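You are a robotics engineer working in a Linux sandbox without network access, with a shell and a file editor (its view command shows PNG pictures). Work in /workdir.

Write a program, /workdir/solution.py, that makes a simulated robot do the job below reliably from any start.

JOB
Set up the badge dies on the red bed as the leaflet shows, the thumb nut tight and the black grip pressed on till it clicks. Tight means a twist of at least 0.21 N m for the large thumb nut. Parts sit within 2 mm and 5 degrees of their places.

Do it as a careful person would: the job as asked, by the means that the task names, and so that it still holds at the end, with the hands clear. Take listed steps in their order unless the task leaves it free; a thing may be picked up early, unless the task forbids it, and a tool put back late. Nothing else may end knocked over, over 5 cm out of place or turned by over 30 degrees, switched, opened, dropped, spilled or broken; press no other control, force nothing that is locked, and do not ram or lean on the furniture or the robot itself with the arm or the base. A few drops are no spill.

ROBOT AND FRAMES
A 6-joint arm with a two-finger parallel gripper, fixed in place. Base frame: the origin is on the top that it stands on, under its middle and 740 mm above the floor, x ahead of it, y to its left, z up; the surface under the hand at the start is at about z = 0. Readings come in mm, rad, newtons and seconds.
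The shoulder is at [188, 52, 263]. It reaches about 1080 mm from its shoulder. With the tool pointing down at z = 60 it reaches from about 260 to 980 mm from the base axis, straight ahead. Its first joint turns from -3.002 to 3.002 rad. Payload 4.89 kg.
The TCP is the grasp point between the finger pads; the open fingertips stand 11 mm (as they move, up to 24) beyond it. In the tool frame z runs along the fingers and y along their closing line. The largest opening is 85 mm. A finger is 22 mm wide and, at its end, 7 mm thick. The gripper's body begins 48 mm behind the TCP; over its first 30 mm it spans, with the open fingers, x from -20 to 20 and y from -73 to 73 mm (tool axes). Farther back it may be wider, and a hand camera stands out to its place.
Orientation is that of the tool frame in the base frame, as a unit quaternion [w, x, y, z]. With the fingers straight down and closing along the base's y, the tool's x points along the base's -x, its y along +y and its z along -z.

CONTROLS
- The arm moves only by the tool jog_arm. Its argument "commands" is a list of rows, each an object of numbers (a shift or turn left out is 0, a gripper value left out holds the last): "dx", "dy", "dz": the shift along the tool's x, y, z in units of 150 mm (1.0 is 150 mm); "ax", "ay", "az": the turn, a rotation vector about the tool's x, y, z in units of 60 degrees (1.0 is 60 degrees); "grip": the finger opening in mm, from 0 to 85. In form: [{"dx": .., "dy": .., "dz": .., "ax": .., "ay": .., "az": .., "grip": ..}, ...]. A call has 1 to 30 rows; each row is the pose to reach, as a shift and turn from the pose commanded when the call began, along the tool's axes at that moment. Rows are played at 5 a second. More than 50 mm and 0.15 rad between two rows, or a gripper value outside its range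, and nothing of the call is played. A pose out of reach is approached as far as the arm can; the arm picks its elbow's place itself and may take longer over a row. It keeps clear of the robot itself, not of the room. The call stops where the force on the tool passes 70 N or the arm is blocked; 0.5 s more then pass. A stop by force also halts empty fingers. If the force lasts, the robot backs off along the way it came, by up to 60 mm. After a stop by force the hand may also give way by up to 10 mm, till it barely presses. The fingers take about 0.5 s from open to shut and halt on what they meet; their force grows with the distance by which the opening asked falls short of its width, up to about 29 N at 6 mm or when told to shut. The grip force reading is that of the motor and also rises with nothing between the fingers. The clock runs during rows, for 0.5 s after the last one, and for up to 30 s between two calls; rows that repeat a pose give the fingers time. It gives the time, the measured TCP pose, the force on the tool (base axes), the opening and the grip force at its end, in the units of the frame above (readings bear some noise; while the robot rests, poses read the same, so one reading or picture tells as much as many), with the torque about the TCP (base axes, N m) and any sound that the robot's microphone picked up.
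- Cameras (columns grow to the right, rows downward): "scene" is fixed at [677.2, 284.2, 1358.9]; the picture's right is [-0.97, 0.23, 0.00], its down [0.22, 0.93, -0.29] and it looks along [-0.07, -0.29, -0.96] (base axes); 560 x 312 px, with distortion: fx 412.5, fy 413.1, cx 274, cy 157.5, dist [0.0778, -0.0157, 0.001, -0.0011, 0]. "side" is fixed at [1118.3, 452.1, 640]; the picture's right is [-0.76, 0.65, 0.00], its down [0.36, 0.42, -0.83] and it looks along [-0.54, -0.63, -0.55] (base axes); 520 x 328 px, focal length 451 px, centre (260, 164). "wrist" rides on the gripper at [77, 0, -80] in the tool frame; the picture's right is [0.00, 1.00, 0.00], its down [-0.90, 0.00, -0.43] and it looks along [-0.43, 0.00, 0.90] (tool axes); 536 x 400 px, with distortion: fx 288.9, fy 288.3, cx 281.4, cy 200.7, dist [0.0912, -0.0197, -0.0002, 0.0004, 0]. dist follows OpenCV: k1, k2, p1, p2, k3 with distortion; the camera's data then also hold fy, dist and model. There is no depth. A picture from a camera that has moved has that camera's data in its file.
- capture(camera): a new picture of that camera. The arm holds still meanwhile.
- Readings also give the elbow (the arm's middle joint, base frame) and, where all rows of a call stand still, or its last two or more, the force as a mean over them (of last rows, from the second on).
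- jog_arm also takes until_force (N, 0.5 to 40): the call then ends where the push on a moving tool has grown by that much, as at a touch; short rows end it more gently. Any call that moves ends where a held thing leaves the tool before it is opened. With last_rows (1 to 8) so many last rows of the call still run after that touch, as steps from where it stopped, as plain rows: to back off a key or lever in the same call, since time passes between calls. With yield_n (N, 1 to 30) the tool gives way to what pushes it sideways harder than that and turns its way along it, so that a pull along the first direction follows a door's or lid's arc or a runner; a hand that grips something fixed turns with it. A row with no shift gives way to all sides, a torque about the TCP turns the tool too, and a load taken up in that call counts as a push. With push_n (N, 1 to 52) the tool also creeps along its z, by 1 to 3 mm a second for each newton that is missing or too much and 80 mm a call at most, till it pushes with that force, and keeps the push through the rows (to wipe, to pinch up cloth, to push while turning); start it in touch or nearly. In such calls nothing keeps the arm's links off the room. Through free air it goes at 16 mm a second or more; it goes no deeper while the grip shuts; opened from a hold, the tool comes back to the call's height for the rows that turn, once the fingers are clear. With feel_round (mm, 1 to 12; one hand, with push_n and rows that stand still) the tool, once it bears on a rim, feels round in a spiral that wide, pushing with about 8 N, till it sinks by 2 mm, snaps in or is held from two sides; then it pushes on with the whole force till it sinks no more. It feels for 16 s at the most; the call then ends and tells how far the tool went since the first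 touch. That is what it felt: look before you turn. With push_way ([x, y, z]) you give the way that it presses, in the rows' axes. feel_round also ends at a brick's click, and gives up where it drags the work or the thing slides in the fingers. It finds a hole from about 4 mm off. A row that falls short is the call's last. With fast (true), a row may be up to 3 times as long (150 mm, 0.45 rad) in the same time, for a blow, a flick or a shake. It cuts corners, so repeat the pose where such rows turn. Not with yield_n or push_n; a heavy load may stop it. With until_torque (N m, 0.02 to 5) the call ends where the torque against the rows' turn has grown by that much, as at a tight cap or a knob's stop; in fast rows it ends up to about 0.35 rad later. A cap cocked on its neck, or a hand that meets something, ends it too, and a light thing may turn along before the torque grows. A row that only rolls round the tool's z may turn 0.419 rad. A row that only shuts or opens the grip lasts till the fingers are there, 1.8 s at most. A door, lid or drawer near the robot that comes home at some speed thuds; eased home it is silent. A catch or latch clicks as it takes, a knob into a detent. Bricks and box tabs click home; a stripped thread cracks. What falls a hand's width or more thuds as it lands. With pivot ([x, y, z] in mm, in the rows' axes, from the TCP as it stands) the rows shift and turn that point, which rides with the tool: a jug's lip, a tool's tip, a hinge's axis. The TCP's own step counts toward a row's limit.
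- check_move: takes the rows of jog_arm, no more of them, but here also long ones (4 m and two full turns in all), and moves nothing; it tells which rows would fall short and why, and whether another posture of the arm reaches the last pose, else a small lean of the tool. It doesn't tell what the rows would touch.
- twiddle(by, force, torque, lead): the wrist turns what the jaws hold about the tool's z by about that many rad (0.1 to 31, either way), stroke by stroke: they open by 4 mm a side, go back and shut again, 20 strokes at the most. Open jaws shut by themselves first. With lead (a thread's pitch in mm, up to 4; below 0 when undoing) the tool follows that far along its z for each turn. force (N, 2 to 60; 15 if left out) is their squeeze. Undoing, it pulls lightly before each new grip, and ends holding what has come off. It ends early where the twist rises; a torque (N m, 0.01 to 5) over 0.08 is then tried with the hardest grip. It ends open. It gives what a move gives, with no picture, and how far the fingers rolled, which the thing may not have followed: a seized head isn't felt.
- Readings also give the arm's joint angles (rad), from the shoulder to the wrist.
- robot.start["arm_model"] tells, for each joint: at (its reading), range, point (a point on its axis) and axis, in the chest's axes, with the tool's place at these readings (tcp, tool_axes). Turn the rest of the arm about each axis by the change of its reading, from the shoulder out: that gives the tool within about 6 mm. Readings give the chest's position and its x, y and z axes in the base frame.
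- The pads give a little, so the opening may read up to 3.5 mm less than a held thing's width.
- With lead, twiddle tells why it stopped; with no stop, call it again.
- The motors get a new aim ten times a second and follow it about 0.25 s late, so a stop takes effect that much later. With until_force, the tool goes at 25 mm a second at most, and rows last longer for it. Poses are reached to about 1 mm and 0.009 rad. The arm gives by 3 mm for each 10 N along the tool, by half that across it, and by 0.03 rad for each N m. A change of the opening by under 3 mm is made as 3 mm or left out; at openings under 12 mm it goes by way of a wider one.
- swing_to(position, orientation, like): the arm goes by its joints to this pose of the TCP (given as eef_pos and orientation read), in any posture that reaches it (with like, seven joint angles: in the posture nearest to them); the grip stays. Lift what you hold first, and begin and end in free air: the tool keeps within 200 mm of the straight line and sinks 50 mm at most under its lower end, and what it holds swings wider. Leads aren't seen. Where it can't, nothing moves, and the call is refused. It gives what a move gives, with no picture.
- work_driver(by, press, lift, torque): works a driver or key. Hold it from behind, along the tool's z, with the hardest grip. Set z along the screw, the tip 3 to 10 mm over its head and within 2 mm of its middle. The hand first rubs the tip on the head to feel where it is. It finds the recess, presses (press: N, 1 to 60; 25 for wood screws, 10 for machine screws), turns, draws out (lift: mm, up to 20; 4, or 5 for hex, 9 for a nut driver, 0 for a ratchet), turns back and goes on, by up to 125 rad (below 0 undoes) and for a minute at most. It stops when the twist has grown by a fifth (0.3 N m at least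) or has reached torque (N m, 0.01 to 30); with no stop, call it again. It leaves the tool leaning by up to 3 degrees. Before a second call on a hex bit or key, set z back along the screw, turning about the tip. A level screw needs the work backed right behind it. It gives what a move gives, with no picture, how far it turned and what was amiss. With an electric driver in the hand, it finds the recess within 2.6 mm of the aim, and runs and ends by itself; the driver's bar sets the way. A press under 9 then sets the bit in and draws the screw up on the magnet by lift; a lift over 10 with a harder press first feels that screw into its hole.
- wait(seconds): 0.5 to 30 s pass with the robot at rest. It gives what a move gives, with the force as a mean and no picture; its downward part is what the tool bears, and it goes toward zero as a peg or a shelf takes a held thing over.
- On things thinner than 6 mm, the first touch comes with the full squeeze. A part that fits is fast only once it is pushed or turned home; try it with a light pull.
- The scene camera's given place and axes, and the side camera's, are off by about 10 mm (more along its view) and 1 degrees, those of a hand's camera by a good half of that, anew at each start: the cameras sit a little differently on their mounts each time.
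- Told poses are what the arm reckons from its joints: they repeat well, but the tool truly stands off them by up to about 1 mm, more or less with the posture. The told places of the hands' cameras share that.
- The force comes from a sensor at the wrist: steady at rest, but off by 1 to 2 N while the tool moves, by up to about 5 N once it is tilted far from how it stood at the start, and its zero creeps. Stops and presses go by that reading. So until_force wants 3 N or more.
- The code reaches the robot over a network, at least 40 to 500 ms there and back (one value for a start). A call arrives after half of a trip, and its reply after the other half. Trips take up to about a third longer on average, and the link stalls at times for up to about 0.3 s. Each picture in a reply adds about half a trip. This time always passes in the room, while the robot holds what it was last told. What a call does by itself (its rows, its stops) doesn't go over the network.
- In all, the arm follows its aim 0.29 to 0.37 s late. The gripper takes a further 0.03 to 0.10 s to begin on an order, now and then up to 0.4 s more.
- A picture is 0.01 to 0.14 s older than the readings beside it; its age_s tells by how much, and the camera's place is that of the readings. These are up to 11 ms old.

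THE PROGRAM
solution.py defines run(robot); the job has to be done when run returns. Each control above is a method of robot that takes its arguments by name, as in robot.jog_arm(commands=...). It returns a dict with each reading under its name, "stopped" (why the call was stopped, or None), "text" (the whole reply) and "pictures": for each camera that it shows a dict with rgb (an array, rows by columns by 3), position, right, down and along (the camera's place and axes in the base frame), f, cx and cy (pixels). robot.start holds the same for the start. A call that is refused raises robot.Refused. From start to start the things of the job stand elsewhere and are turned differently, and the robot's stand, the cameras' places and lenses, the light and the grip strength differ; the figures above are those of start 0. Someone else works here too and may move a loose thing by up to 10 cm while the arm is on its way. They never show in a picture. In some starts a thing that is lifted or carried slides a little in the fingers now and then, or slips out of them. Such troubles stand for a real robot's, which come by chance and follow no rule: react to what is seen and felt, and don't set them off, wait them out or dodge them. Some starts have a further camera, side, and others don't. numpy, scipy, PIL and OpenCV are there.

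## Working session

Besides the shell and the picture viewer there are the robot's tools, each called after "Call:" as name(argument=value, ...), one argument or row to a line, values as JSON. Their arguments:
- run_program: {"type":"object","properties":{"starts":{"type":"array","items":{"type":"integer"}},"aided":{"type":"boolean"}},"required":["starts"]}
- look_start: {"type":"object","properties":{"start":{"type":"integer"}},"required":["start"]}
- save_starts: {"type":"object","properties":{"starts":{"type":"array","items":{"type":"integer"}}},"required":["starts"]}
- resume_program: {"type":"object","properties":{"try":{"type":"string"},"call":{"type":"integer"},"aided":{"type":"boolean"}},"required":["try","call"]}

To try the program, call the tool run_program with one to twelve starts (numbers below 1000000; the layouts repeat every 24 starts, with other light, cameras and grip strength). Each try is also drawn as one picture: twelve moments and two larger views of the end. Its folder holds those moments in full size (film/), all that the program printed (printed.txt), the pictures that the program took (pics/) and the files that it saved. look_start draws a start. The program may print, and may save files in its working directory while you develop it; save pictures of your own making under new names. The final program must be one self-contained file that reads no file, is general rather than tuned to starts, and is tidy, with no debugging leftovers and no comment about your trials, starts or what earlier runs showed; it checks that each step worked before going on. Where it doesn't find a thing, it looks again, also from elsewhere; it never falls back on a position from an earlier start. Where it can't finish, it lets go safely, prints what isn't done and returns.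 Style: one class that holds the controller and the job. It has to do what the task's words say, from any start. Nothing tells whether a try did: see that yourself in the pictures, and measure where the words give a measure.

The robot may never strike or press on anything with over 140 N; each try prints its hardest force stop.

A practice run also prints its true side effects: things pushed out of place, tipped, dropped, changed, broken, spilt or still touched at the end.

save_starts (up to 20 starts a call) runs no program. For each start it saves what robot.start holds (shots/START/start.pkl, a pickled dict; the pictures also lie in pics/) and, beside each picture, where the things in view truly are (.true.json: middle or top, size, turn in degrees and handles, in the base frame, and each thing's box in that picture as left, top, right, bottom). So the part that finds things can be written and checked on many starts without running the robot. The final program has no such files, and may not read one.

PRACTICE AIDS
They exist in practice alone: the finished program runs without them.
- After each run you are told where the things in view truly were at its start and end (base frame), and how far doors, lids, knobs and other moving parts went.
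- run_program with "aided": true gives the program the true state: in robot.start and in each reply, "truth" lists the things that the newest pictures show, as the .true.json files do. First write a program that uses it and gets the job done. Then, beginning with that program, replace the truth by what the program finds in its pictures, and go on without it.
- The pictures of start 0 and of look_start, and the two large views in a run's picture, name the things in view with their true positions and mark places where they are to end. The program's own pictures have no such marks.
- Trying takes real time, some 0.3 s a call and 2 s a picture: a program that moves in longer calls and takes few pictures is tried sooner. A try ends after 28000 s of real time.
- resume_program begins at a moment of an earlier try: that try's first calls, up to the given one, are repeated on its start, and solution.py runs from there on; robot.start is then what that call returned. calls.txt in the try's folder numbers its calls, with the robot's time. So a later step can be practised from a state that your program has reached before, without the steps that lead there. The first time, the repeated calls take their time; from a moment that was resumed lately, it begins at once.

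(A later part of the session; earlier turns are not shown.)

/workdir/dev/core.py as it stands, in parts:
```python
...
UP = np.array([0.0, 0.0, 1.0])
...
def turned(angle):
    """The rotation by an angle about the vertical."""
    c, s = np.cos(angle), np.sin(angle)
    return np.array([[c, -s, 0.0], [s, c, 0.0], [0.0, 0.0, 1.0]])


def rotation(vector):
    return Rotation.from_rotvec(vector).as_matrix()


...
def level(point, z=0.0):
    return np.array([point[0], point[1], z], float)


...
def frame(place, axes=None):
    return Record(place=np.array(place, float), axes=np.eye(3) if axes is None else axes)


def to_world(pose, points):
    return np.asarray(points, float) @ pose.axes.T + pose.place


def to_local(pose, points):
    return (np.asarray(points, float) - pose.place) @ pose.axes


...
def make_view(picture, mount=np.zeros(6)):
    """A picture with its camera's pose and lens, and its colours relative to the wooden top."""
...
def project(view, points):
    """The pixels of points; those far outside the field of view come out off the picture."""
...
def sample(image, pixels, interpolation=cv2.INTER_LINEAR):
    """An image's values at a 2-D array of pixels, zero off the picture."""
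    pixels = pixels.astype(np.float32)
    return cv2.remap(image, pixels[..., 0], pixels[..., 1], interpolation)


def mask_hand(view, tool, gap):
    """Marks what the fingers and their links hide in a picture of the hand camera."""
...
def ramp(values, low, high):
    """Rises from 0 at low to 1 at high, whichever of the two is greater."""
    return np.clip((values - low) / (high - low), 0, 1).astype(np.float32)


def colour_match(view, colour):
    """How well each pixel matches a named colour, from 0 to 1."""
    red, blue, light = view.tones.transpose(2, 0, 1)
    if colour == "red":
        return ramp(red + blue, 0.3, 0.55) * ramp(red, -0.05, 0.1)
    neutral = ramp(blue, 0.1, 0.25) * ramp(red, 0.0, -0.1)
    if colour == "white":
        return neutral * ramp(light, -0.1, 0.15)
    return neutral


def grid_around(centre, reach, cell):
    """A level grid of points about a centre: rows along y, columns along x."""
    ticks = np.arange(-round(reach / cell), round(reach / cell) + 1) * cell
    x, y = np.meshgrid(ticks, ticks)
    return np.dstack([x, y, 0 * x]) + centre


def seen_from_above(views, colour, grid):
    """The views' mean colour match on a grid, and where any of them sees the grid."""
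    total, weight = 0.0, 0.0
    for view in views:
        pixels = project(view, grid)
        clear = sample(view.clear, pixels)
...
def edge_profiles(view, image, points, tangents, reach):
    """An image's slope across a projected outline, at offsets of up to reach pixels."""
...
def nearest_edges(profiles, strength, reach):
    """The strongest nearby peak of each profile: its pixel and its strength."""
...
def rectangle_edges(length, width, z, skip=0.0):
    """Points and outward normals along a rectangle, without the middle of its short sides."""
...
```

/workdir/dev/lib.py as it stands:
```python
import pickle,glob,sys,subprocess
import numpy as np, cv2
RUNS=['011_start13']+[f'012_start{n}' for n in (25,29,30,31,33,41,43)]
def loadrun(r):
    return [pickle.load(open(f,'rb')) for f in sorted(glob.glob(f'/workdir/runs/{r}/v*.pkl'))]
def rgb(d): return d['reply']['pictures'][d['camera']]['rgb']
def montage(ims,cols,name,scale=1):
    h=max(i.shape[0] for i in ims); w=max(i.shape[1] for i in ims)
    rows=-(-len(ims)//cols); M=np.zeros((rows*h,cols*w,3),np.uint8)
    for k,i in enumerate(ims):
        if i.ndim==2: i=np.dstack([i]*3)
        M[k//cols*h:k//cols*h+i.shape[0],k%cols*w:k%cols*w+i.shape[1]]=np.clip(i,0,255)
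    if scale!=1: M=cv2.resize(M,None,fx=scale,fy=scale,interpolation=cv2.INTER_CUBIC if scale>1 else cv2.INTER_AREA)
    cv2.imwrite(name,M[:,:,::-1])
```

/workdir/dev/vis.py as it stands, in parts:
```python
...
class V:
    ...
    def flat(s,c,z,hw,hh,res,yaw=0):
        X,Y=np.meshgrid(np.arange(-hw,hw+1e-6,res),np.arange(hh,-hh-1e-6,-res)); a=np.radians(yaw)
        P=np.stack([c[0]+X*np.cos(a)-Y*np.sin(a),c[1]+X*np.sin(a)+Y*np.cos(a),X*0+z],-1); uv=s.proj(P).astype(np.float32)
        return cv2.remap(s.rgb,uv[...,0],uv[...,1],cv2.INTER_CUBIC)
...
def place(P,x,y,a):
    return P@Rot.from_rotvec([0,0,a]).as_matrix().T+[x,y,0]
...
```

View /workdir/dev/a.png

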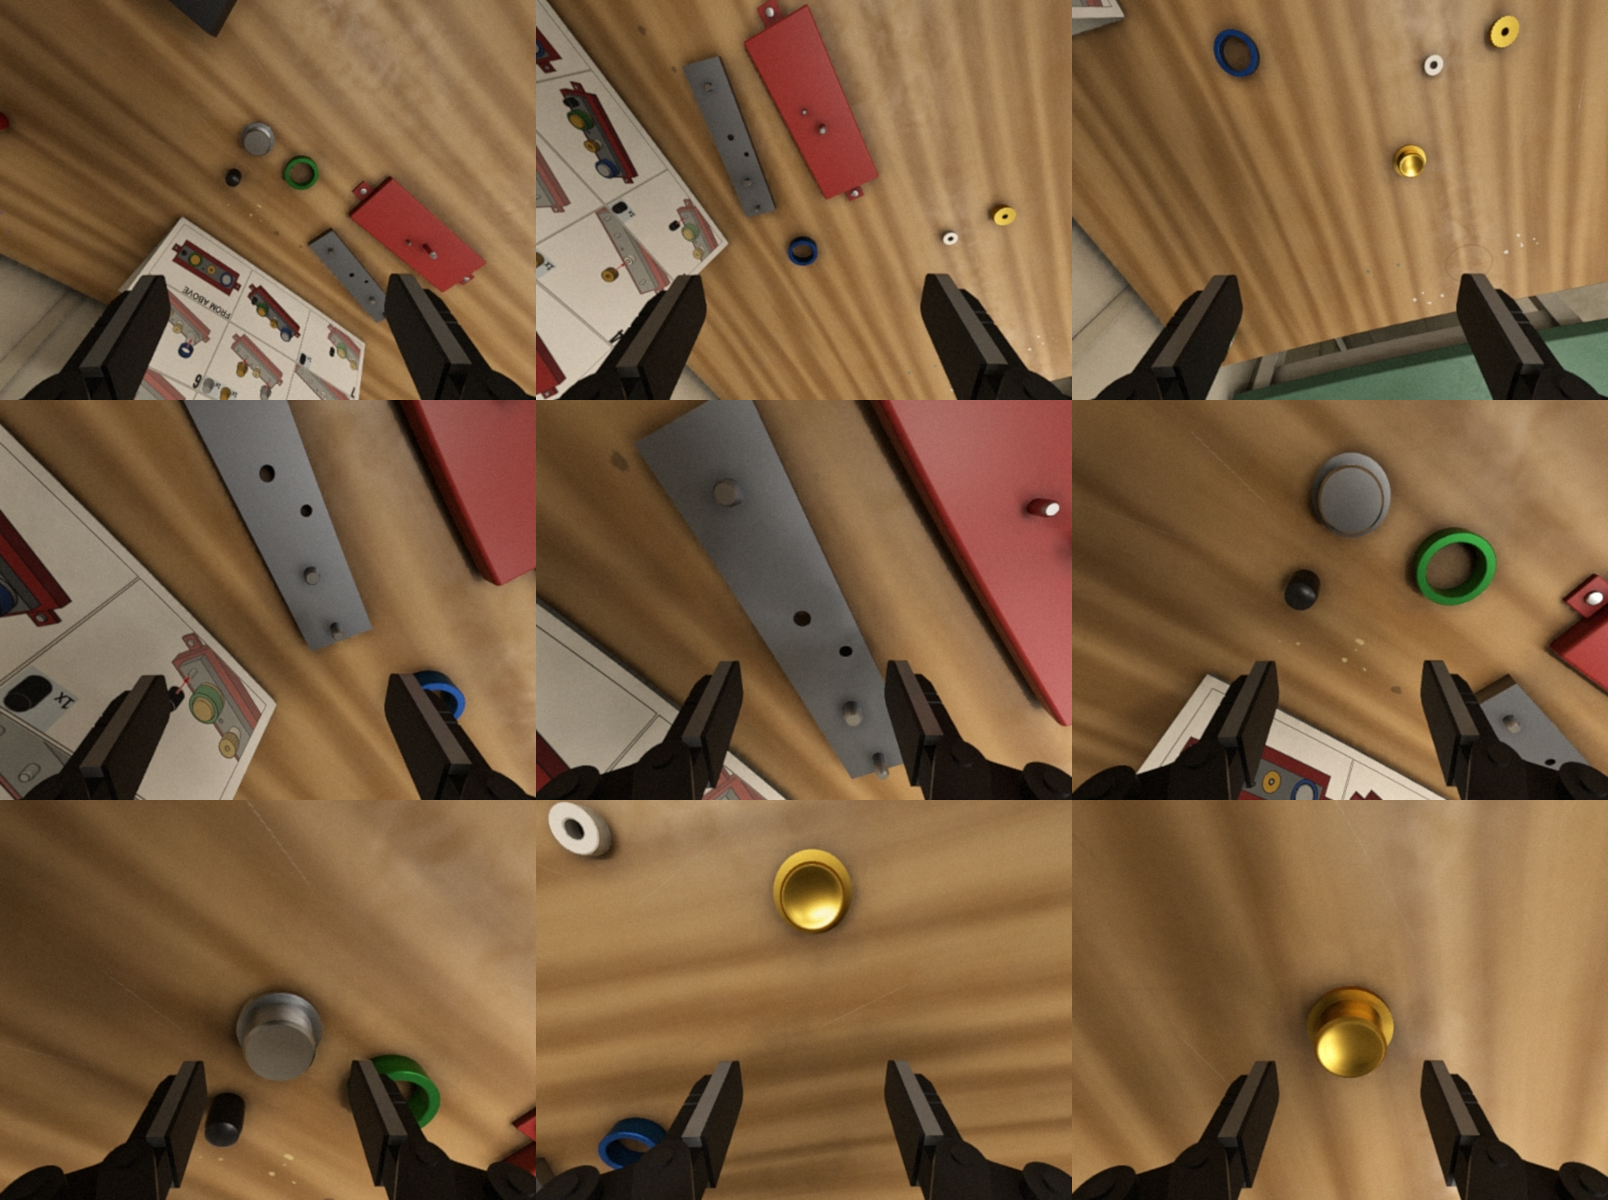

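```bash
cd /workdir/dev; cat p1_head.py p2_geom.py p3_view.py p4_motion.py > core.py; cat >> lib.py <<'E'
def views(r, C):
    D=loadrun(r); mount=D[-1]['mount']; out=[]
    for d in D:
        if d['camera']=='wrist':
            v=C.make_view(d['reply']['pictures']['wrist'],mount); v.tool=d['tool']; C.mask_hand(v,d['tool'],d['gap'])
        else: v=C.make_view(d['reply']['pictures'][d['camera']])
        v.d=d; v.truth={t['name']:t for t in d['reply'].get('truth') or []}; out.append(v)
    return out
E
cat > t2.py <<'E'
from lib import *
import core as C
import matplotlib
E
python3 t2.py; cat > t2.py <<'E'
from lib import *
import core as C
tops={'nylon collar':(6,10,11),'large thumb nut':(6,13,15),'flat die':(0,14,26),'cupped die':(0,14,25),'blue die ring':(19.5,22.5,16),'green die ring':(19.5,22.5,16),'plate grip':(0,8,25),'die plate':(5,20,12)}
S={k:[] for k in tops}; S['wood']=[]
for r in RUNS:
    for v in views(r,C):
        if v.d['camera']!='wrist': continue
        for n,(a,b,z) in tops.items():
            if n not in v.truth: continue
            c=v.truth[n]['centre']; R,A=np.meshgrid(np.linspace(a,b,5),np.linspace(0,6.28,16))
            P=np.dstack([c[0]+R*np.cos(A),c[1]+R*np.sin(A),0*R+z]); px=C.project(v,P)
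            if C.sample(v.clear,px).min()<1: continue
            if v.place[2]>300 or v.d['tag'].endswith(n): S[n].append(np.median(C.sample(v.tones,px).reshape(-1,3),0))
            if v.d['tag'].endswith(n) and n!='die plate':
                R,A=np.meshgrid(np.linspace(50,60,2),np.linspace(0,6.28,16))
                P=np.dstack([c[0]+R*np.cos(A),c[1]+R*np.sin(A),0*R]); px=C.project(v,P); t=C.sample(v.tones,px)[C.sample(v.clear,px)>=1]; S['wood']+=list(t)
np.set_printoptions(precision=2,suppress=True,linewidth=150)
for n,s in S.items():
    s=np.array(s); print(n,len(s)); print(np.percentile(s,[0,3,10,50,90,97,100],axis=0).T)
E
python3 t2.py
```

```text
nylon collar 35
[[-0.25 -0.23 -0.22 -0.2  -0.18 -0.18 -0.18]
 [ 0.26  0.27  0.29  0.32  0.36  0.39  0.41]
 [ 0.3   0.32  0.41  0.48  0.57  0.59  0.66]]
large thumb nut 31
[[-0.23 -0.22 -0.2  -0.04  0.09  0.11  0.13]
 [-0.76 -0.73 -0.66 -0.5   0.1   0.21  0.24]
 [-0.48 -0.46 -0.43  0.24  0.59  0.64  0.66]]
flat die 28
[[-0.26 -0.26 -0.25 -0.2  -0.16 -0.15 -0.14]
 [ 0.26  0.26  0.26  0.31  0.41  0.42  0.42]
 [-0.35 -0.29 -0.23 -0.04  0.1   0.26  0.26]]
cupped die 32
[[-0.17 -0.12 -0.09  0.05  0.09  0.1   0.1 ]
 [-0.79 -0.75 -0.74 -0.68 -0.46 -0.34 -0.24]
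 [-0.56 -0.51 -0.41 -0.21  0.37  0.54  0.55]]
blue die ring 36
[[-1.06 -1.05 -1.04 -0.81 -0.58 -0.52 -0.43]
 [ 0.72  0.72  0.78  0.93  1.02  1.03  1.05]
 [-0.95 -0.94 -0.9  -0.67 -0.33  0.05  0.08]]
green die ring 30
[[-1.21 -1.21 -1.19 -1.05 -0.73 -0.68 -0.5 ]
 [-0.58 -0.57 -0.53 -0.42 -0.2  -0.05 -0.04]
 [-0.61 -0.52 -0.43 -0.1   0.42  0.48  0.54]]
plate grip 31
[[-0.23 -0.22 -0.22 -0.19 -0.15 -0.13 -0.12]
 [ 0.25  0.25  0.28  0.34  0.38  0.39  0.4 ]
 [-1.45 -1.45 -1.37 -1.13 -0.64 -0.5  -0.44]]
die plate 36
[[-0.26 -0.26 -0.25 -0.21 -0.19 -0.18 -0.18]
 [ 0.3   0.32  0.32  0.36  0.43  0.43  0.44]
 [-0.45 -0.41 -0.38 -0.26  0.08  0.1   0.12]]
wood 2927
[[-1.1  -0.07 -0.05  0.    0.05  0.08  0.9 ]
 [-0.46 -0.12 -0.08 -0.    0.11  0.15  0.43]
 [-2.07 -0.49 -0.31 -0.02  0.2   0.26  0.42]]Traceback (most recent call last):
  File "/workdir/dev/t2.py", line 3, in <module>
    import matplotlib
ModuleNotFoundError: No module named 'matplotlib'
```

```bash
cd /workdir/dev; cat > t3.py <<'E'
from lib import *
import core as C
names=['nylon collar','large thumb nut','flat die','cupped die','blue die ring','green die ring','plate grip']
ims={n:[[],[]] for n in names}
for r in RUNS:
    for v in views(r,C):
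        t=v.d['tag']
        for n in names:
            if t.endswith(n):
                c=v.truth[n]['centre']; px=C.project(v,np.array(c,float)); w=60
                im=cv2.getRectSubPix(v.rgb,(2*w,2*w),tuple(map(float,px))); ims[n][t.startswith('hover')].append(im)
L=[]
for n in names:
    for k in (0,1): L+=ims[n][k]+[np.zeros((120,120,3))]*(8-len(ims[n][k]))
montage(L,16,'a.png')
E
python3 t3.py
```

```text
(no output)
```

View /workdir/dev/a.png

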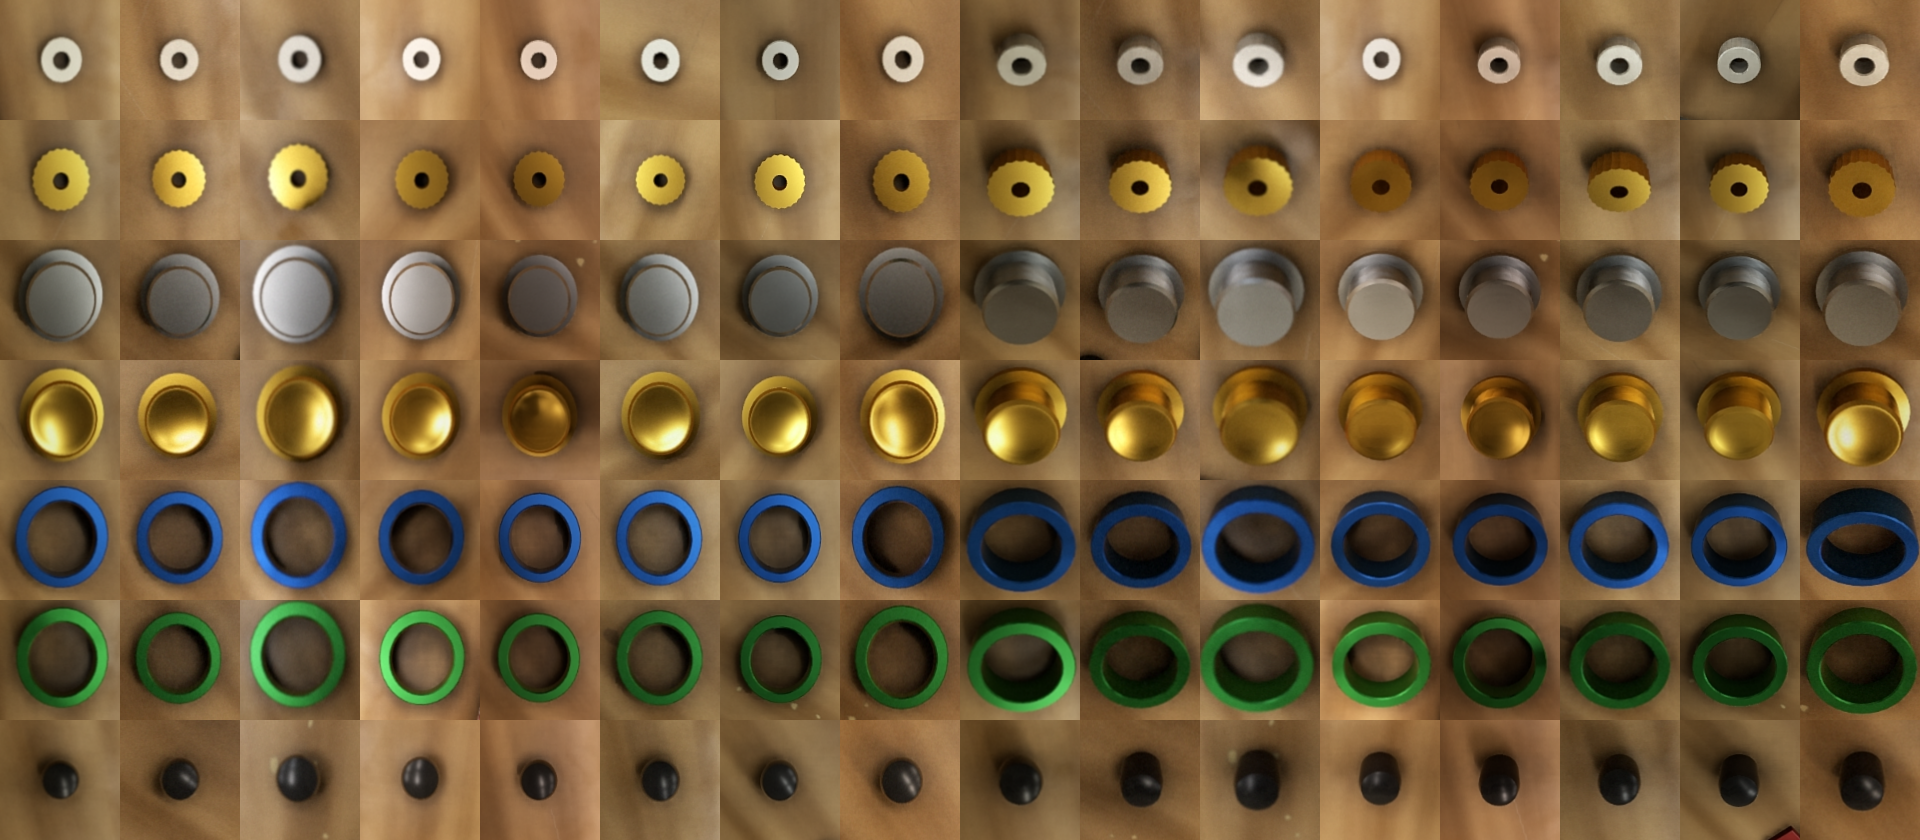

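```bash
cd /workdir/dev; cat > t3.py <<'E'
from lib import *
import core as C
names=['nylon collar','large thumb nut','flat die','cupped die','plate grip']
ims={n:[] for n in names}
for r in RUNS:
    for v in views(r,C):
        if v.d['camera']!='wrist' or v.place[2]<300: continue
        for n in names:
            if n in v.truth:
                c=v.truth[n]['centre']; px=C.project(v,np.array(c,float)); w=30
                if C.sample(v.clear,px[None,None])[0,0]<1: continue
                im=cv2.getRectSubPix(v.rgb,(2*w,2*w),tuple(map(float,px))); ims[n].append(im)
L=[]
for n in names: L+=(ims[n]+[np.zeros((60,60,3))]*20)[:20]
montage(L,20,'a.png',1.5)
E
python3 t3.py
```

```text
(no output)
```

View /workdir/dev/a.png

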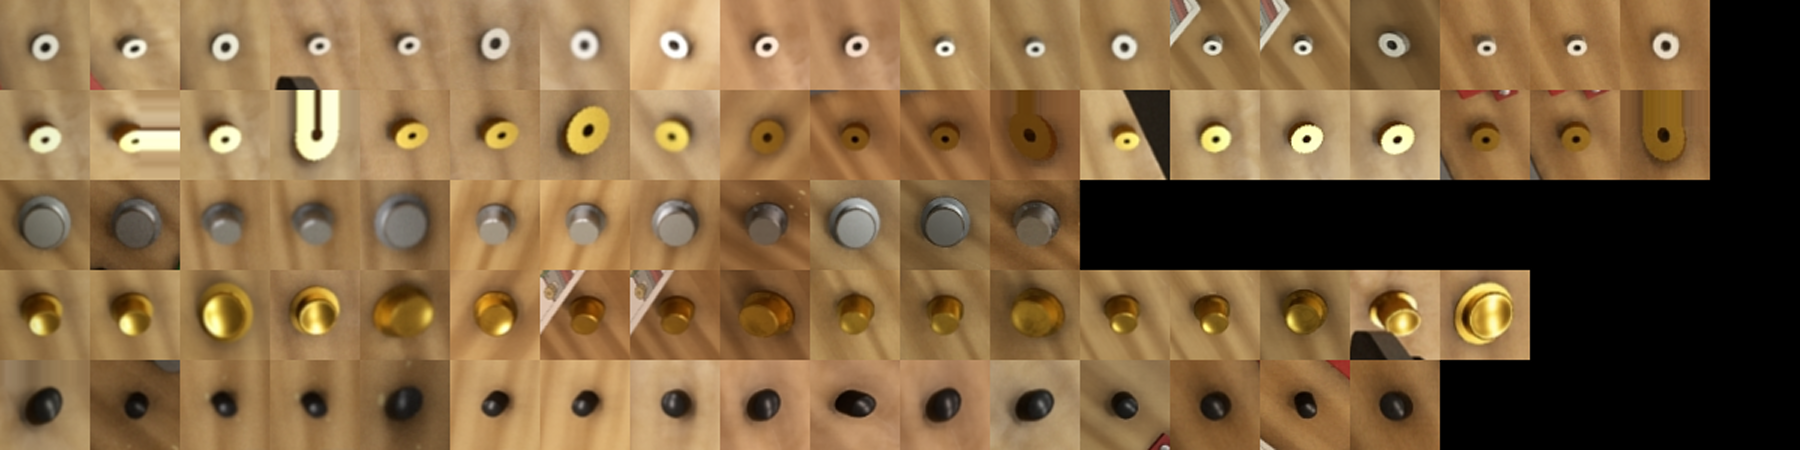

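```bash
cd /workdir/dev; python3 - <<'E'
s=open('p1_head.py').read()
s+='''
# The plate, in its own frame: the origin under its middle, x toward the grip's end.
PLATE_LENGTH, PLATE_WIDTH, PLATE_TOP = 212.0, 46.0, 12.0
PLATE_HOLES = [(-14.0, 0.0, 4.3), (13.0, 12.0, 3.37)]

# The parts. width: the opening that holds it; hang: how far its foot is under the TCP when held;
# station: its place along the plate; seat and entry: its foot's height when home and where it
# first meets its stud, peg or die; face: a flat patch (inner and outer radius, height) of its
# colour; rims and hull: circles (radius, height) that show as edges or make up its outline.
PLATE = Record(name="plate", colour="grey", radius=23.0, height=24.0, width=46.1, hang=25.0,
               station=0.0, seat=16.0, entry=45.5)
COLLAR = Record(name="nylon collar", colour="white", radius=11.0, height=11.0, width=22.0,
                hang=26.5, station=-14.0, seat=28.0, entry=45.5, face=(5.5, 10.5, 11.0),
                rims=[(11.0, 11.0), (4.5, 11.0)], hull=[])
NUT = Record(name="thumb nut", colour="gold", radius=15.0, height=15.0, width=28.8, hang=27.0,
             station=-14.0, seat=39.0, entry=45.5, face=(5.0, 14.0, 15.0),
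             rims=[(14.6, 15.0), (4.0, 15.0)], hull=[])
DIE = dict(radius=23.0, height=26.0, width=34.5, hang=31.0, seat=28.0, entry=38.0,
           face=(0.0, 21.0, 9.0), rims=[(16.0, 26.0)],
           hull=[(23.0, 0.0), (23.0, 4.0), (17.5, 24.0), (16.0, 26.0)])
FLAT_DIE = Record(name="flat die", colour="grey", station=-78.0, **DIE)
CUPPED_DIE = Record(name="cupped die", colour="gold", station=50.0, **DIE)
RING = dict(radius=24.0, height=16.0, width=48.1, hang=25.0, seat=32.0, entry=54.0,
            face=(18.5, 23.5, 16.0), rims=[(23.45, 16.0), (18.36, 16.0)], hull=[])
BLUE_RING = Record(name="blue ring", colour="blue", station=-78.0, **RING)
GREEN_RING = Record(name="green ring", colour="green", station=50.0, **RING)
GRIP = Record(name="black grip", colour="black", radius=11.0, height=26.0, width=22.0, hang=31.0,
              station=94.0, seat=28.0, entry=40.0, face=(0.0, 10.5, 13.0), rims=[],
              hull=[(11.0, 0.0), (11.0, 21.0), (10.0, 23.5), (7.0, 25.3)])
PARTS = [PLATE, COLLAR, NUT, FLAT_DIE, CUPPED_DIE, BLUE_RING, GREEN_RING, GRIP]
'''
open('p1_head.py','w').write(s)
s=open('p3_view.py').read()
a=s.index('def colour_match'); b=s.index('def grid_around')
s=s[:a]+'''def colour_match(view, colour):
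    """How well each pixel matches a named colour, from 0 to 1."""
    red, blue, light = view.tones.transpose(2, 0, 1)
    if colour == "red":
        return ramp(red + blue, 0.3, 0.55) * ramp(red, -0.05, 0.1)
    if colour == "blue":
        return ramp(blue, 0.5, 0.7) * ramp(red, -0.25, -0.4)
    if colour == "green":
        return ramp(red, -0.3, -0.5) * ramp(blue, 0.3, 0.1)
    if colour == "gold":
        glare = ramp(view.rgb[..., 1], 215, 240) * ramp(light, 0.3, 0.45) * ramp(blue, 0.35, 0.25)
        return np.maximum(ramp(blue, -0.15, -0.35) * ramp(red, -0.45, -0.3), glare)
    if colour == "black":
        return ramp(light, -0.3, -0.7) * ramp(blue, 0.05, 0.2) * ramp(abs(red + 0.2), 0.35, 0.2)
    neutral = ramp(blue, 0.1, 0.25) * ramp(red, 0.0, -0.1)
    if colour == "white":
        return neutral * ramp(light, -0.1, 0.15)
    if colour == "grey":
        return neutral * ramp(light, -1.1, -0.7) * ramp(red, -0.55, -0.4)
    return ramp(abs(red), 0.2, 0.1) * ramp(abs(blue), 0.3, 0.18)


'''+s[b:]
s+='''

def part_outline(view, part, pose):
    """Points and tangents, in a part's frame, of those of its edges that a camera can see."""
    def circle(x, y, z, radius):
        angles = np.linspace(0, 2 * np.pi, int(16 + 2 * radius), endpoint=False)
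        outward = np.column_stack([np.cos(angles), np.sin(angles), 0 * angles])
        return radius * outward + (x, y, z), np.cross(UP, outward)

    if part is PLATE:
        points, normals = rectangle_edges(PLATE_LENGTH, PLATE_WIDTH, PLATE_TOP)
        pieces = [(points, np.cross(UP, normals))]
        pieces += [circle(x, y, PLATE_TOP, radius) for x, y, radius in PLATE_HOLES]
    else:
        pieces = [circle(0, 0, z, radius) for radius, z in part.rims]
        if part.hull:
            points, tangents = map(np.vstack, zip(*[circle(0, 0, z, r) for r, z in part.hull]))
            pixels = np.float32(project(view, to_world(pose, points)))
            outer = cv2.convexHull(pixels, returnPoints=False)[:, 0]
            pieces.append((points[outer], tangents[outer]))
    return tuple(map(np.vstack, zip(*pieces)))


def fit_part(views, part, pose, freedom, reaches=(6, 3, 1.5)):
    """Fits a part's edges to the views: its pose, and the share of its edges that were found.

    The freedom tells how far the pose may shift and turn in its own axes.
    """
    freedom = np.array(freedom, float)
    free, middle = freedom > 0, UP * part.height / 2

    def moved(values):
        change = np.zeros(6)
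        change[free] = values * freedom[free]
        axes = pose.axes @ rotation(change[3:])
        return frame(to_world(pose, middle + change[:3]) - axes @ middle, axes)

    def misses(values):
        trial = moved(values)
        return np.concatenate([((project(view, to_world(trial, points)) - pixels) * normals).sum(1)
                               for view, points, pixels, normals in edges] + [0.5 * values])

    values = np.zeros(free.sum())
    for reach in reaches:
        trial, edges, expected = moved(values), [], 0
        for view in views:
            points, tangents = part_outline(view, part, trial)
            profiles = edge_profiles(view, view.rgb, to_world(trial, points),
                                     tangents @ trial.axes.T, reach)
            pixels, strength = nearest_edges(profiles, np.linalg.norm(profiles.slopes, axis=2), reach)
            used = strength > 5
            expected += np.count_nonzero(profiles.clear.all(1))
            edges.append((view, points[used], pixels[used], profiles.normals[used]))
        fit = least_squares(misses, values, loss="cauchy", f_scale=reach / 3, max_nfev=15)
        values = fit.x
    found = np.count_nonzero(abs(fit.fun[:-len(values)]) < 0.8)
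    return moved(values), found / max(expected, 20)


def spot_round_part(view, part, grid, floor=0.0):
    """A score for each grid point: a round part's colour is there, and not around it."""
    inner, outer, height = part.face
    cell, match = grid[0, 1, 0] - grid[0, 0, 0], colour_match(view, part.colour)
    top, foot = (project(view, grid + UP * (floor + z)) for z in (height, 0.0))
    clear, on_face = sample(view.clear, top), sample(match, top)
    column = np.minimum(on_face, sample(match, foot))
    if part.hull:
        column = np.minimum(column, sample(match, project(view, grid + UP * (floor + part.height))))
    radii = np.linalg.norm(grid_around(np.zeros(3), part.radius + 12, cell), axis=2)

    def mean_within(image, low, high):
        kernel = ramp(np.minimum(radii - low + cell * (low == 0), high - radii), -cell / 2, cell / 2)
        seen, total = (cv2.filter2D(layer, -1, kernel / kernel.sum(), borderType=cv2.BORDER_CONSTANT)
                       for layer in (clear, clear * image))
        return total / (seen + 1e-3), seen

    inside, seen = mean_within(on_face, inner, outer)
    around, _ = mean_within(column, part.radius + 1.5, part.radius + 8)
    hollow = mean_within(column, 0, inner - 2)[0] if inner else 0
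    return (inside - 1.5 * around - 0.3 * hollow) * ramp(seen, 0.5, 0.9)
'''
open('p3_view.py','w').write(s)
E
cat p1_head.py p2_geom.py p3_view.py p4_motion.py > core.py
cat >> lib.py <<'E'
TN={'plate':'die plate','nylon collar':'nylon collar','thumb nut':'large thumb nut','flat die':'flat die','cupped die':'cupped die','blue ring':'blue die ring','green ring':'green die ring','black grip':'plate grip'}
E
cat > t4.py <<'E'
from lib import *
import core as C, time
np.set_printoptions(precision=2,suppress=True,linewidth=170)
res={p.name:[] for p in C.PARTS}
for r in RUNS:
    V=views(r,C); bed=V[-1].d['bed']; leaf=V[-1].d['leaflet']
    for v in V:
        if v.d['camera']!='wrist': continue
        high=v.place[2]>300
        cell=2 if high else 1
        centre=v.place-v.axes[:,2]*v.place[2]/v.axes[2,2]
        grid=C.grid_around(C.level(centre),450 if high else 200,cell)
        loc=C.to_local(bed,grid); ok=(abs(loc[...,0]-12)<540)&(abs(loc[...,1])<340)&~((abs(loc[...,0]-12)<135)&(abs(loc[...,1])<42))
        ll=C.to_local(leaf,grid); ok&=~((abs(ll[...,0])<215)&(ll[...,1]>-8))
        for p in C.PARTS[1:]:
            if not (high or v.d['tag'].endswith(TN[p.name])): continue
            sc=C.spot_round_part(v,p,grid)*ok
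            t=v.truth.get(TN[p.name]); good=np.nan; err=np.nan
            if t:
                d=np.linalg.norm(grid[...,:2]-t['centre'][:2],axis=2); near=d<15
                px=C.project(v,np.array(t['centre']))
                if near.any() and cv2.erode(v.clear,np.ones((25,25)))[int(np.clip(px[1],0,399)),int(np.clip(px[0],0,535))]>0:
                    i=np.argmax(sc*near); good=sc.flat[i]; err=d.flat[i]
                sc=sc*(d>=15)
            i=np.argmax(sc); res[p.name].append((high,good,err,sc.max()))
            if sc.max()>0.5 or good<0.55: print(r,v.d['call'],v.d['tag'],p.name,'good %.2f false %.2f'%(good,sc.max()),grid.reshape(-1,3)[i].round(),[n for n,t in v.truth.items() if np.hypot(*(grid.reshape(-1,3)[i][:2]-t['centre'][:2]))<max(t['size'])/2+15])
for n,a in res.items():
    if not a: continue
    a=np.array(a)
    for h in (1,0):
        b=a[a[:,0]==h]; print(n,h,'good',np.nanpercentile(b[:,1],[0,10,50]),'err',np.nanpercentile(b[:,2],[50,90,100]),'false',np.percentile(b[:,3],[50,90,100]))
E
time python3 t4.py
```

```text
011_start13 3  nylon collar good 0.94 false 0.55 [772.  -9.   0.] ['large thumb nut']
011_start13 3  flat die good nan false 0.61 [ 576. -275.    0.] ['die plate', 'leaflet']
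011_start13 3  cupped die good 0.95 false 0.64 [ 830. -111.    0.] ['cupped die']
011_start13 5  thumb nut good nan false 0.59 [751. -17.   0.] ['large thumb nut']
011_start13 5  flat die good 0.99 false 0.53 [ 579. -279.    0.] ['die plate']
011_start13 5  black grip good nan false 0.69 [ 121. -229.    0.] []
011_start13 7  nylon collar good 0.93 false 0.52 [772.  -9.   0.] ['large thumb nut']
011_start13 7  flat die good nan false 0.67 [ 460. -231.    0.] ['die plate']
011_start13 7  cupped die good 0.96 false 0.60 [ 830. -111.    0.] ['cupped die']
011_start13 35 above flat die flat die good 0.95 false 0.61 [ 418. -219.    0.] ['die plate']
011_start13 37 hover flat die flat die good 0.90 false 0.94 [ 420. -216.    0.] ['die plate']
011_start13 51 above plate grip black grip good 0.76 false 0.57 [ 291. -167.    0.] ['flat die']
012_start25 3  flat die good nan false 0.63 [ 599. -399.    0.] ['die plate']
012_start25 3  cupped die good nan false 0.62 [801. -89.   0.] ['large thumb nut']
012_start25 5  flat die good 0.98 false 0.61 [ 709. -591.    0.] []
012_start25 7  flat die good nan false 0.63 [ 599. -399.    0.] ['die plate']
012_start25 7  cupped die good nan false 0.64 [801. -89.   0.] ['large thumb nut']
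012_start25 9  cupped die good 0.93 false 0.55 [800. -92.   0.] ['large thumb nut']
012_start25 37 hover flat die flat die good 0.92 false 0.52 [ 259. -296.    0.] ['flat die']
012_start25 42 hover cupped die cupped die good 1.00 false 0.51 [ 900. -225.    0.] ['cupped die']
012_start29 3  flat die good 0.79 false 0.73 [941. 202.   0.] []
012_start29 3  black grip good 0.69 false 0.65 [863. -64.   0.] ['flat die']
012_start29 5  flat die good nan false 0.66 [540.   2.   0.] ['die plate']
012_start29 5  cupped die good 1.00 false 0.54 [ 386. -302.    0.] ['large thumb nut']
012_start29 5  green ring good 0.81 false 0.61 [ 752. -262.    0.] ['green die ring']
012_start29 5  black grip good nan false 0.52 [ 544. -280.    0.] ['blue die ring']
012_start29 7  flat die good 0.78 false 0.77 [940. 193.   0.] []
012_start29 7  black grip good 0.69 false 0.63 [862. -65.   0.] ['flat die']
012_start29 37 hover flat die flat die good 0.93 false 0.60 [893. -78.   0.] ['flat die']
012_start29 41 hover cupped die cupped die good 1.00 false 0.50 [452.  25.   0.] ['cupped die']
012_start30 3  flat die good 0.86 false 0.64 [ 273. -801.    0.] ['die plate']
012_start30 5  flat die good nan false 0.69 [ 273. -802.    0.] ['die plate']
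012_start30 5  cupped die good 0.99 false 0.58 [ 271. -288.    0.] ['large thumb nut']
012_start30 5  black grip good nan false 0.55 [ 137. -202.    0.] []
012_start30 7  flat die good 0.89 false 0.65 [ 273. -802.    0.] ['die plate']
012_start30 7  black grip good 0.66 false 0.54 [ 199. -814.    0.] ['flat die']
012_start30 9  flat die good 0.97 false 0.63 [ 272. -805.    0.] ['die plate']
012_start31 3  flat die good nan false 0.63 [ 576. -354.    0.] ['die plate', 'leaflet']
012_start31 3  cupped die good 1.00 false 0.70 [ 662. -350.    0.] ['large thumb nut', 'leaflet']
012_start31 5  flat die good 0.95 false 0.58 [ 411. -314.    0.] ['die plate']
012_start31 5  black grip good 0.58 false 0.51 [ 269. -386.    0.] ['flat die']
012_start31 7  flat die good nan false 0.62 [ 411. -316.    0.] ['die plate']
012_start31 7  cupped die good 1.00 false 0.69 [ 661. -352.    0.] ['large thumb nut', 'leaflet']
012_start31 9  cupped die good 1.00 false 0.65 [ 663. -353.    0.] ['large thumb nut']
012_start31 35 above flat die flat die good 0.96 false 0.71 [ 406. -326.    0.] ['die plate']
012_start31 40 above cupped die cupped die good 1.00 false 0.57 [ 669. -349.    0.] ['large thumb nut', 'leaflet']
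012_start33 3  flat die good nan false 0.71 [ 573. -310.    0.] ['die plate', 'leaflet']
012_start33 3  cupped die good 1.00 false 0.72 [1021.  -44.    0.] ['large thumb nut']
012_start33 5  flat die good 0.99 false 0.72 [ 574. -312.    0.] ['die plate']
012_start33 5  black grip good 0.64 false 0.74 [ 122. -222.    0.] []
012_start33 7  flat die good nan false 0.69 [ 573. -311.    0.] ['die plate', 'leaflet']
012_start33 7  cupped die good 1.00 false 0.59 [ 913. -297.    0.] ['cupped die']
012_start33 9  cupped die good 1.00 false 0.52 [1020.  -46.    0.] ['large thumb nut']
012_start33 38 above flat die flat die good 0.97 false 0.96 [ 574. -312.    0.] ['die plate', 'leaflet']
012_start41 3  flat die good nan false 0.73 [ 516. -388.    0.] ['die plate', 'leaflet']
012_start41 3  cupped die good 1.00 false 0.60 [ 914. -354.    0.] ['cupped die']
012_start41 5  flat die good 0.99 false 0.92 [ 514. -397.    0.] ['die plate']
012_start41 7  flat die good nan false 0.69 [ 516. -388.    0.] ['die plate', 'leaflet']
012_start41 7  cupped die good 1.00 false 0.60 [ 916. -354.    0.] ['cupped die']
012_start41 44 hover cupped die cupped die good 1.00 false 0.59 [ 915. -354.    0.] ['cupped die']
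012_start41 56 hover plate grip black grip good 0.89 false 0.55 [ 228. -253.    0.] ['flat die']
012_start43 3  flat die good nan false 0.63 [ 566. -354.    0.] ['die plate', 'leaflet']
012_start43 3  cupped die good nan false 0.69 [ 694. -294.    0.] ['die plate', 'large thumb nut']
012_start43 3  black grip good 0.60 false 0.52 [ 930. -392.    0.] ['blue die ring']
012_start43 5  flat die good 0.94 false 0.84 [ 568. -358.    0.] ['die plate']
012_start43 5  black grip good 0.52 false 0.53 [ 246. -388.    0.] ['flat die']
012_start43 7  thumb nut good 0.71 false 0.50 [ 812. -147.    0.] ['cupped die']
012_start43 7  flat die good nan false 0.61 [ 734. -373.    0.] ['die plate']
012_start43 7  cupped die good nan false 0.68 [ 694. -293.    0.] ['die plate', 'large thumb nut']
012_start43 9  flat die good nan false 0.61 [ 737. -374.    0.] ['die plate']
012_start43 37 hover flat die flat die good 0.96 false 0.51 [ 267. -411.    0.] ['flat die']
012_start43 42 hover cupped die cupped die good 0.86 false 0.53 [ 821. -136.    0.] ['cupped die']
nylon collar 1 good [0.64 0.85 0.91] err [1.66 2.94 3.89] false [0.34 0.45 0.55]
nylon collar 0 good [0.96 0.97 0.99] err [0.91 1.41 2.26] false [0.21 0.28 0.46]
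thumb nut 1 good [0.6  0.62 0.72] err [2.12 4.48 4.8 ] false [0.19 0.47 0.59]
thumb nut 0 good [0.7  0.73 0.95] err [0.9  1.38 1.6 ] false [0.14 0.4  0.49]
flat die 1 good [0.78 0.8  0.96] err [2.04 4.67 5.3 ] false [0.63 0.73 0.92]
flat die 0 good [0.83 0.9  0.95] err [2.69 3.46 4.41] false [0.49 0.83 0.96]
cupped die 1 good [0.92 0.93 1.  ] err [2.6  5.35 6.57] false [0.53 0.69 0.72]
cupped die 0 good [0.86 0.93 0.99] err [1.54 4.16 4.29] false [0.41 0.55 0.59]
blue ring 1 good [0.82 0.87 0.91] err [2.1  4.09 5.34] false [0.14 0.23 0.43]
blue ring 0 good [0.97 0.98 0.98] err [0.78 1.25 1.49] false [0.13 0.2  0.33]
green ring 1 good [0.81 0.92 0.95] err [1.67 2.89 7.07] false [0.04 0.16 0.61]
green ring 0 good [0.99 0.99 0.99] err [0.83 1.3  1.48] false [0.12 0.18 0.19]
black grip 1 good [0.52 0.59 0.66] err [3.46 4.99 7.51] false [0.45 0.62 0.74]
black grip 0 good [0.72 0.76 0.83] err [1.8  5.91 6.94] false [0.32 0.47 0.57]
real	0m29.276s
user	0m28.939s
sys	0m0.946s
```

```bash
cd /workdir/dev; cat > t5.py <<'E'
from lib import *
import core as C, time
np.set_printoptions(precision=2,suppress=True,linewidth=170)
res={p.name:[] for p in C.PARTS}; ims=[]
rng=np.random.default_rng(0)
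def draw(v,p,pose,w=60,s=2):
    px=C.project(v,C.to_world(pose,[0,0,p.height/2])); o=np.round(px).astype(int)-w
    im=cv2.getRectSubPix(v.rgb,(2*w+1,2*w+1),tuple(map(float,o+w))); im=cv2.resize(im,None,fx=s,fy=s,interpolation=cv2.INTER_CUBIC).clip(0,255).astype(np.uint8)
    pts,_=C.part_outline(v,p,pose)
    for q in C.project(v,C.to_world(pose,pts)):
        q=np.round((q-o+0.5)*s-0.5).astype(int)
        if 0<=q.min() and q.max()<im.shape[0]: im[q[1],q[0]]=(255,0,255)
    return im
if __name__=='__main__':
  for r in RUNS:
    V=views(r,C)
    for p in C.PARTS:
        n=TN[p.name]; a=[v for v in V if v.d['tag']=='above '+n][0]; h=[v for v in V if v.d['tag']=='hover '+n][0]
        t=a.truth[n]; moved=h.truth[n]['centre']!=t['centre']
        out=[]
        for v in (a,h):
            t=v.truth[n]; c=C.level(t['centre']); pose=C.frame(c+np.r_[rng.normal(0,1.5,2),0],C.turned(np.radians(t['yaw']+rng.normal(0,1))))
            f,q=C.fit_part([v],p,pose,[5,5,0,0,0,0.05*(p is C.PLATE)],(8,4,2,1.5)); e=(f.place-c)@v.tool.axes
            out+=[e[0],e[1],q]
            if r in RUNS[2:6] and p is not C.PLATE: ims.append(draw(v,p,f))
            if v is a: fa=f
        if moved: out+=[np.nan]*3
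        else:
            g,q=C.fit_part([a,h],p,fa,[5,5,5,0,0,0.05*(p is C.PLATE)],(4,2,1.5)); out+=[*((f.place-fa.place)@v.tool.axes)[:2],g.place[2]]
        res[p.name].append(out)
  for n,a in res.items():
    a=np.array(a); print(n,'\n mean',np.nanmean(a,0),'\n std ',np.nanstd(a,0),'minq',a[:,[2,5]].min(0))
  A=np.array(list(res.values())); print('per run'); print(np.nanmean(A,0))
  ims=[ims[14*k+i] for k in range(4) for i in range(14)]
  montage(ims[:28],7,'a.png')
E
time python3 t5.py
```

```text
plate 
 mean [-0.45  0.04  0.99 -0.54  0.1   0.88 -0.19 -0.02  0.51] 
 std  [0.65 0.47 0.02 0.47 0.71 0.12 0.24 0.36 0.24] minq [0.95 0.61]
nylon collar 
 mean [ 0.13  0.33  1.    0.04  0.25  0.93 -0.08  0.03 -0.12] 
 std  [0.2  0.7  0.01 0.26 0.82 0.05 0.19 0.31 0.65] minq [0.97 0.86]
thumb nut 
 mean [ 0.04  0.05  0.96  0.55 -0.16  0.81  0.53 -0.13  0.82] 
 std  [0.59 0.63 0.06 2.37 0.68 0.18 2.64 0.52 0.22] minq [0.81 0.36]
flat die 
 mean [ 0.09 -0.07  0.85 -0.45 -0.05  0.82 -0.42 -0.    0.66] 
 std  [0.42 0.79 0.09 0.38 0.82 0.09 0.28 0.32 0.4 ] minq [0.62 0.57]
cupped die 
 mean [ 0.02  0.15  0.75 -0.51  0.43  0.75 -0.78  0.05  0.93] 
 std  [0.37 0.88 0.06 0.38 0.62 0.08 0.34 0.39 0.4 ] minq [0.65 0.61]
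blue ring 
 mean [ 0.01 -0.13  0.83 -0.13  0.29  0.66 -0.09  0.12  0.43] 
 std  [0.29 0.63 0.13 0.38 0.63 0.12 0.25 0.4  0.29] minq [0.63 0.49]
green ring 
 mean [-0.14  0.17  0.88 -0.34  0.7   0.67 -0.21  0.52  0.54] 
 std  [0.49 0.8  0.06 0.33 1.32 0.17 0.64 1.88 0.39] minq [0.8  0.32]
black grip 
 mean [ 0.46 -0.15  0.57  0.62 -0.25  0.59  0.17 -0.09 -1.81] 
 std  [0.82 0.61 0.08 0.54 0.36 0.06 0.73 0.55 2.16] minq [0.4  0.45]
per run
[[-0.04  0.5   0.85 -0.19  0.28  0.75 -0.14 -0.22 -0.57]
 [-0.03 -0.45  0.9  -0.07  0.37  0.77 -0.2   0.62  0.4 ]
 [ 0.76 -0.79  0.77 -0.07 -0.12  0.68 -0.83  0.67  0.99]
 [ 0.38  0.71  0.85  0.33  0.27  0.73 -0.04 -0.51 -0.18]
 [ 0.02 -0.31  0.85 -0.01  0.04  0.8  -0.09  0.32  0.22]
 [-0.28 -0.05  0.88 -0.63 -0.29  0.82 -0.21 -0.11  0.26]
 [-0.25  0.01  0.88  0.54 -0.44  0.75  0.65 -0.39  0.34]
 [-0.4   0.77  0.86 -0.66  1.2   0.79 -0.19  0.02  0.41]]
real	0m5.524s
user	0m5.337s
sys	0m0.391s
```

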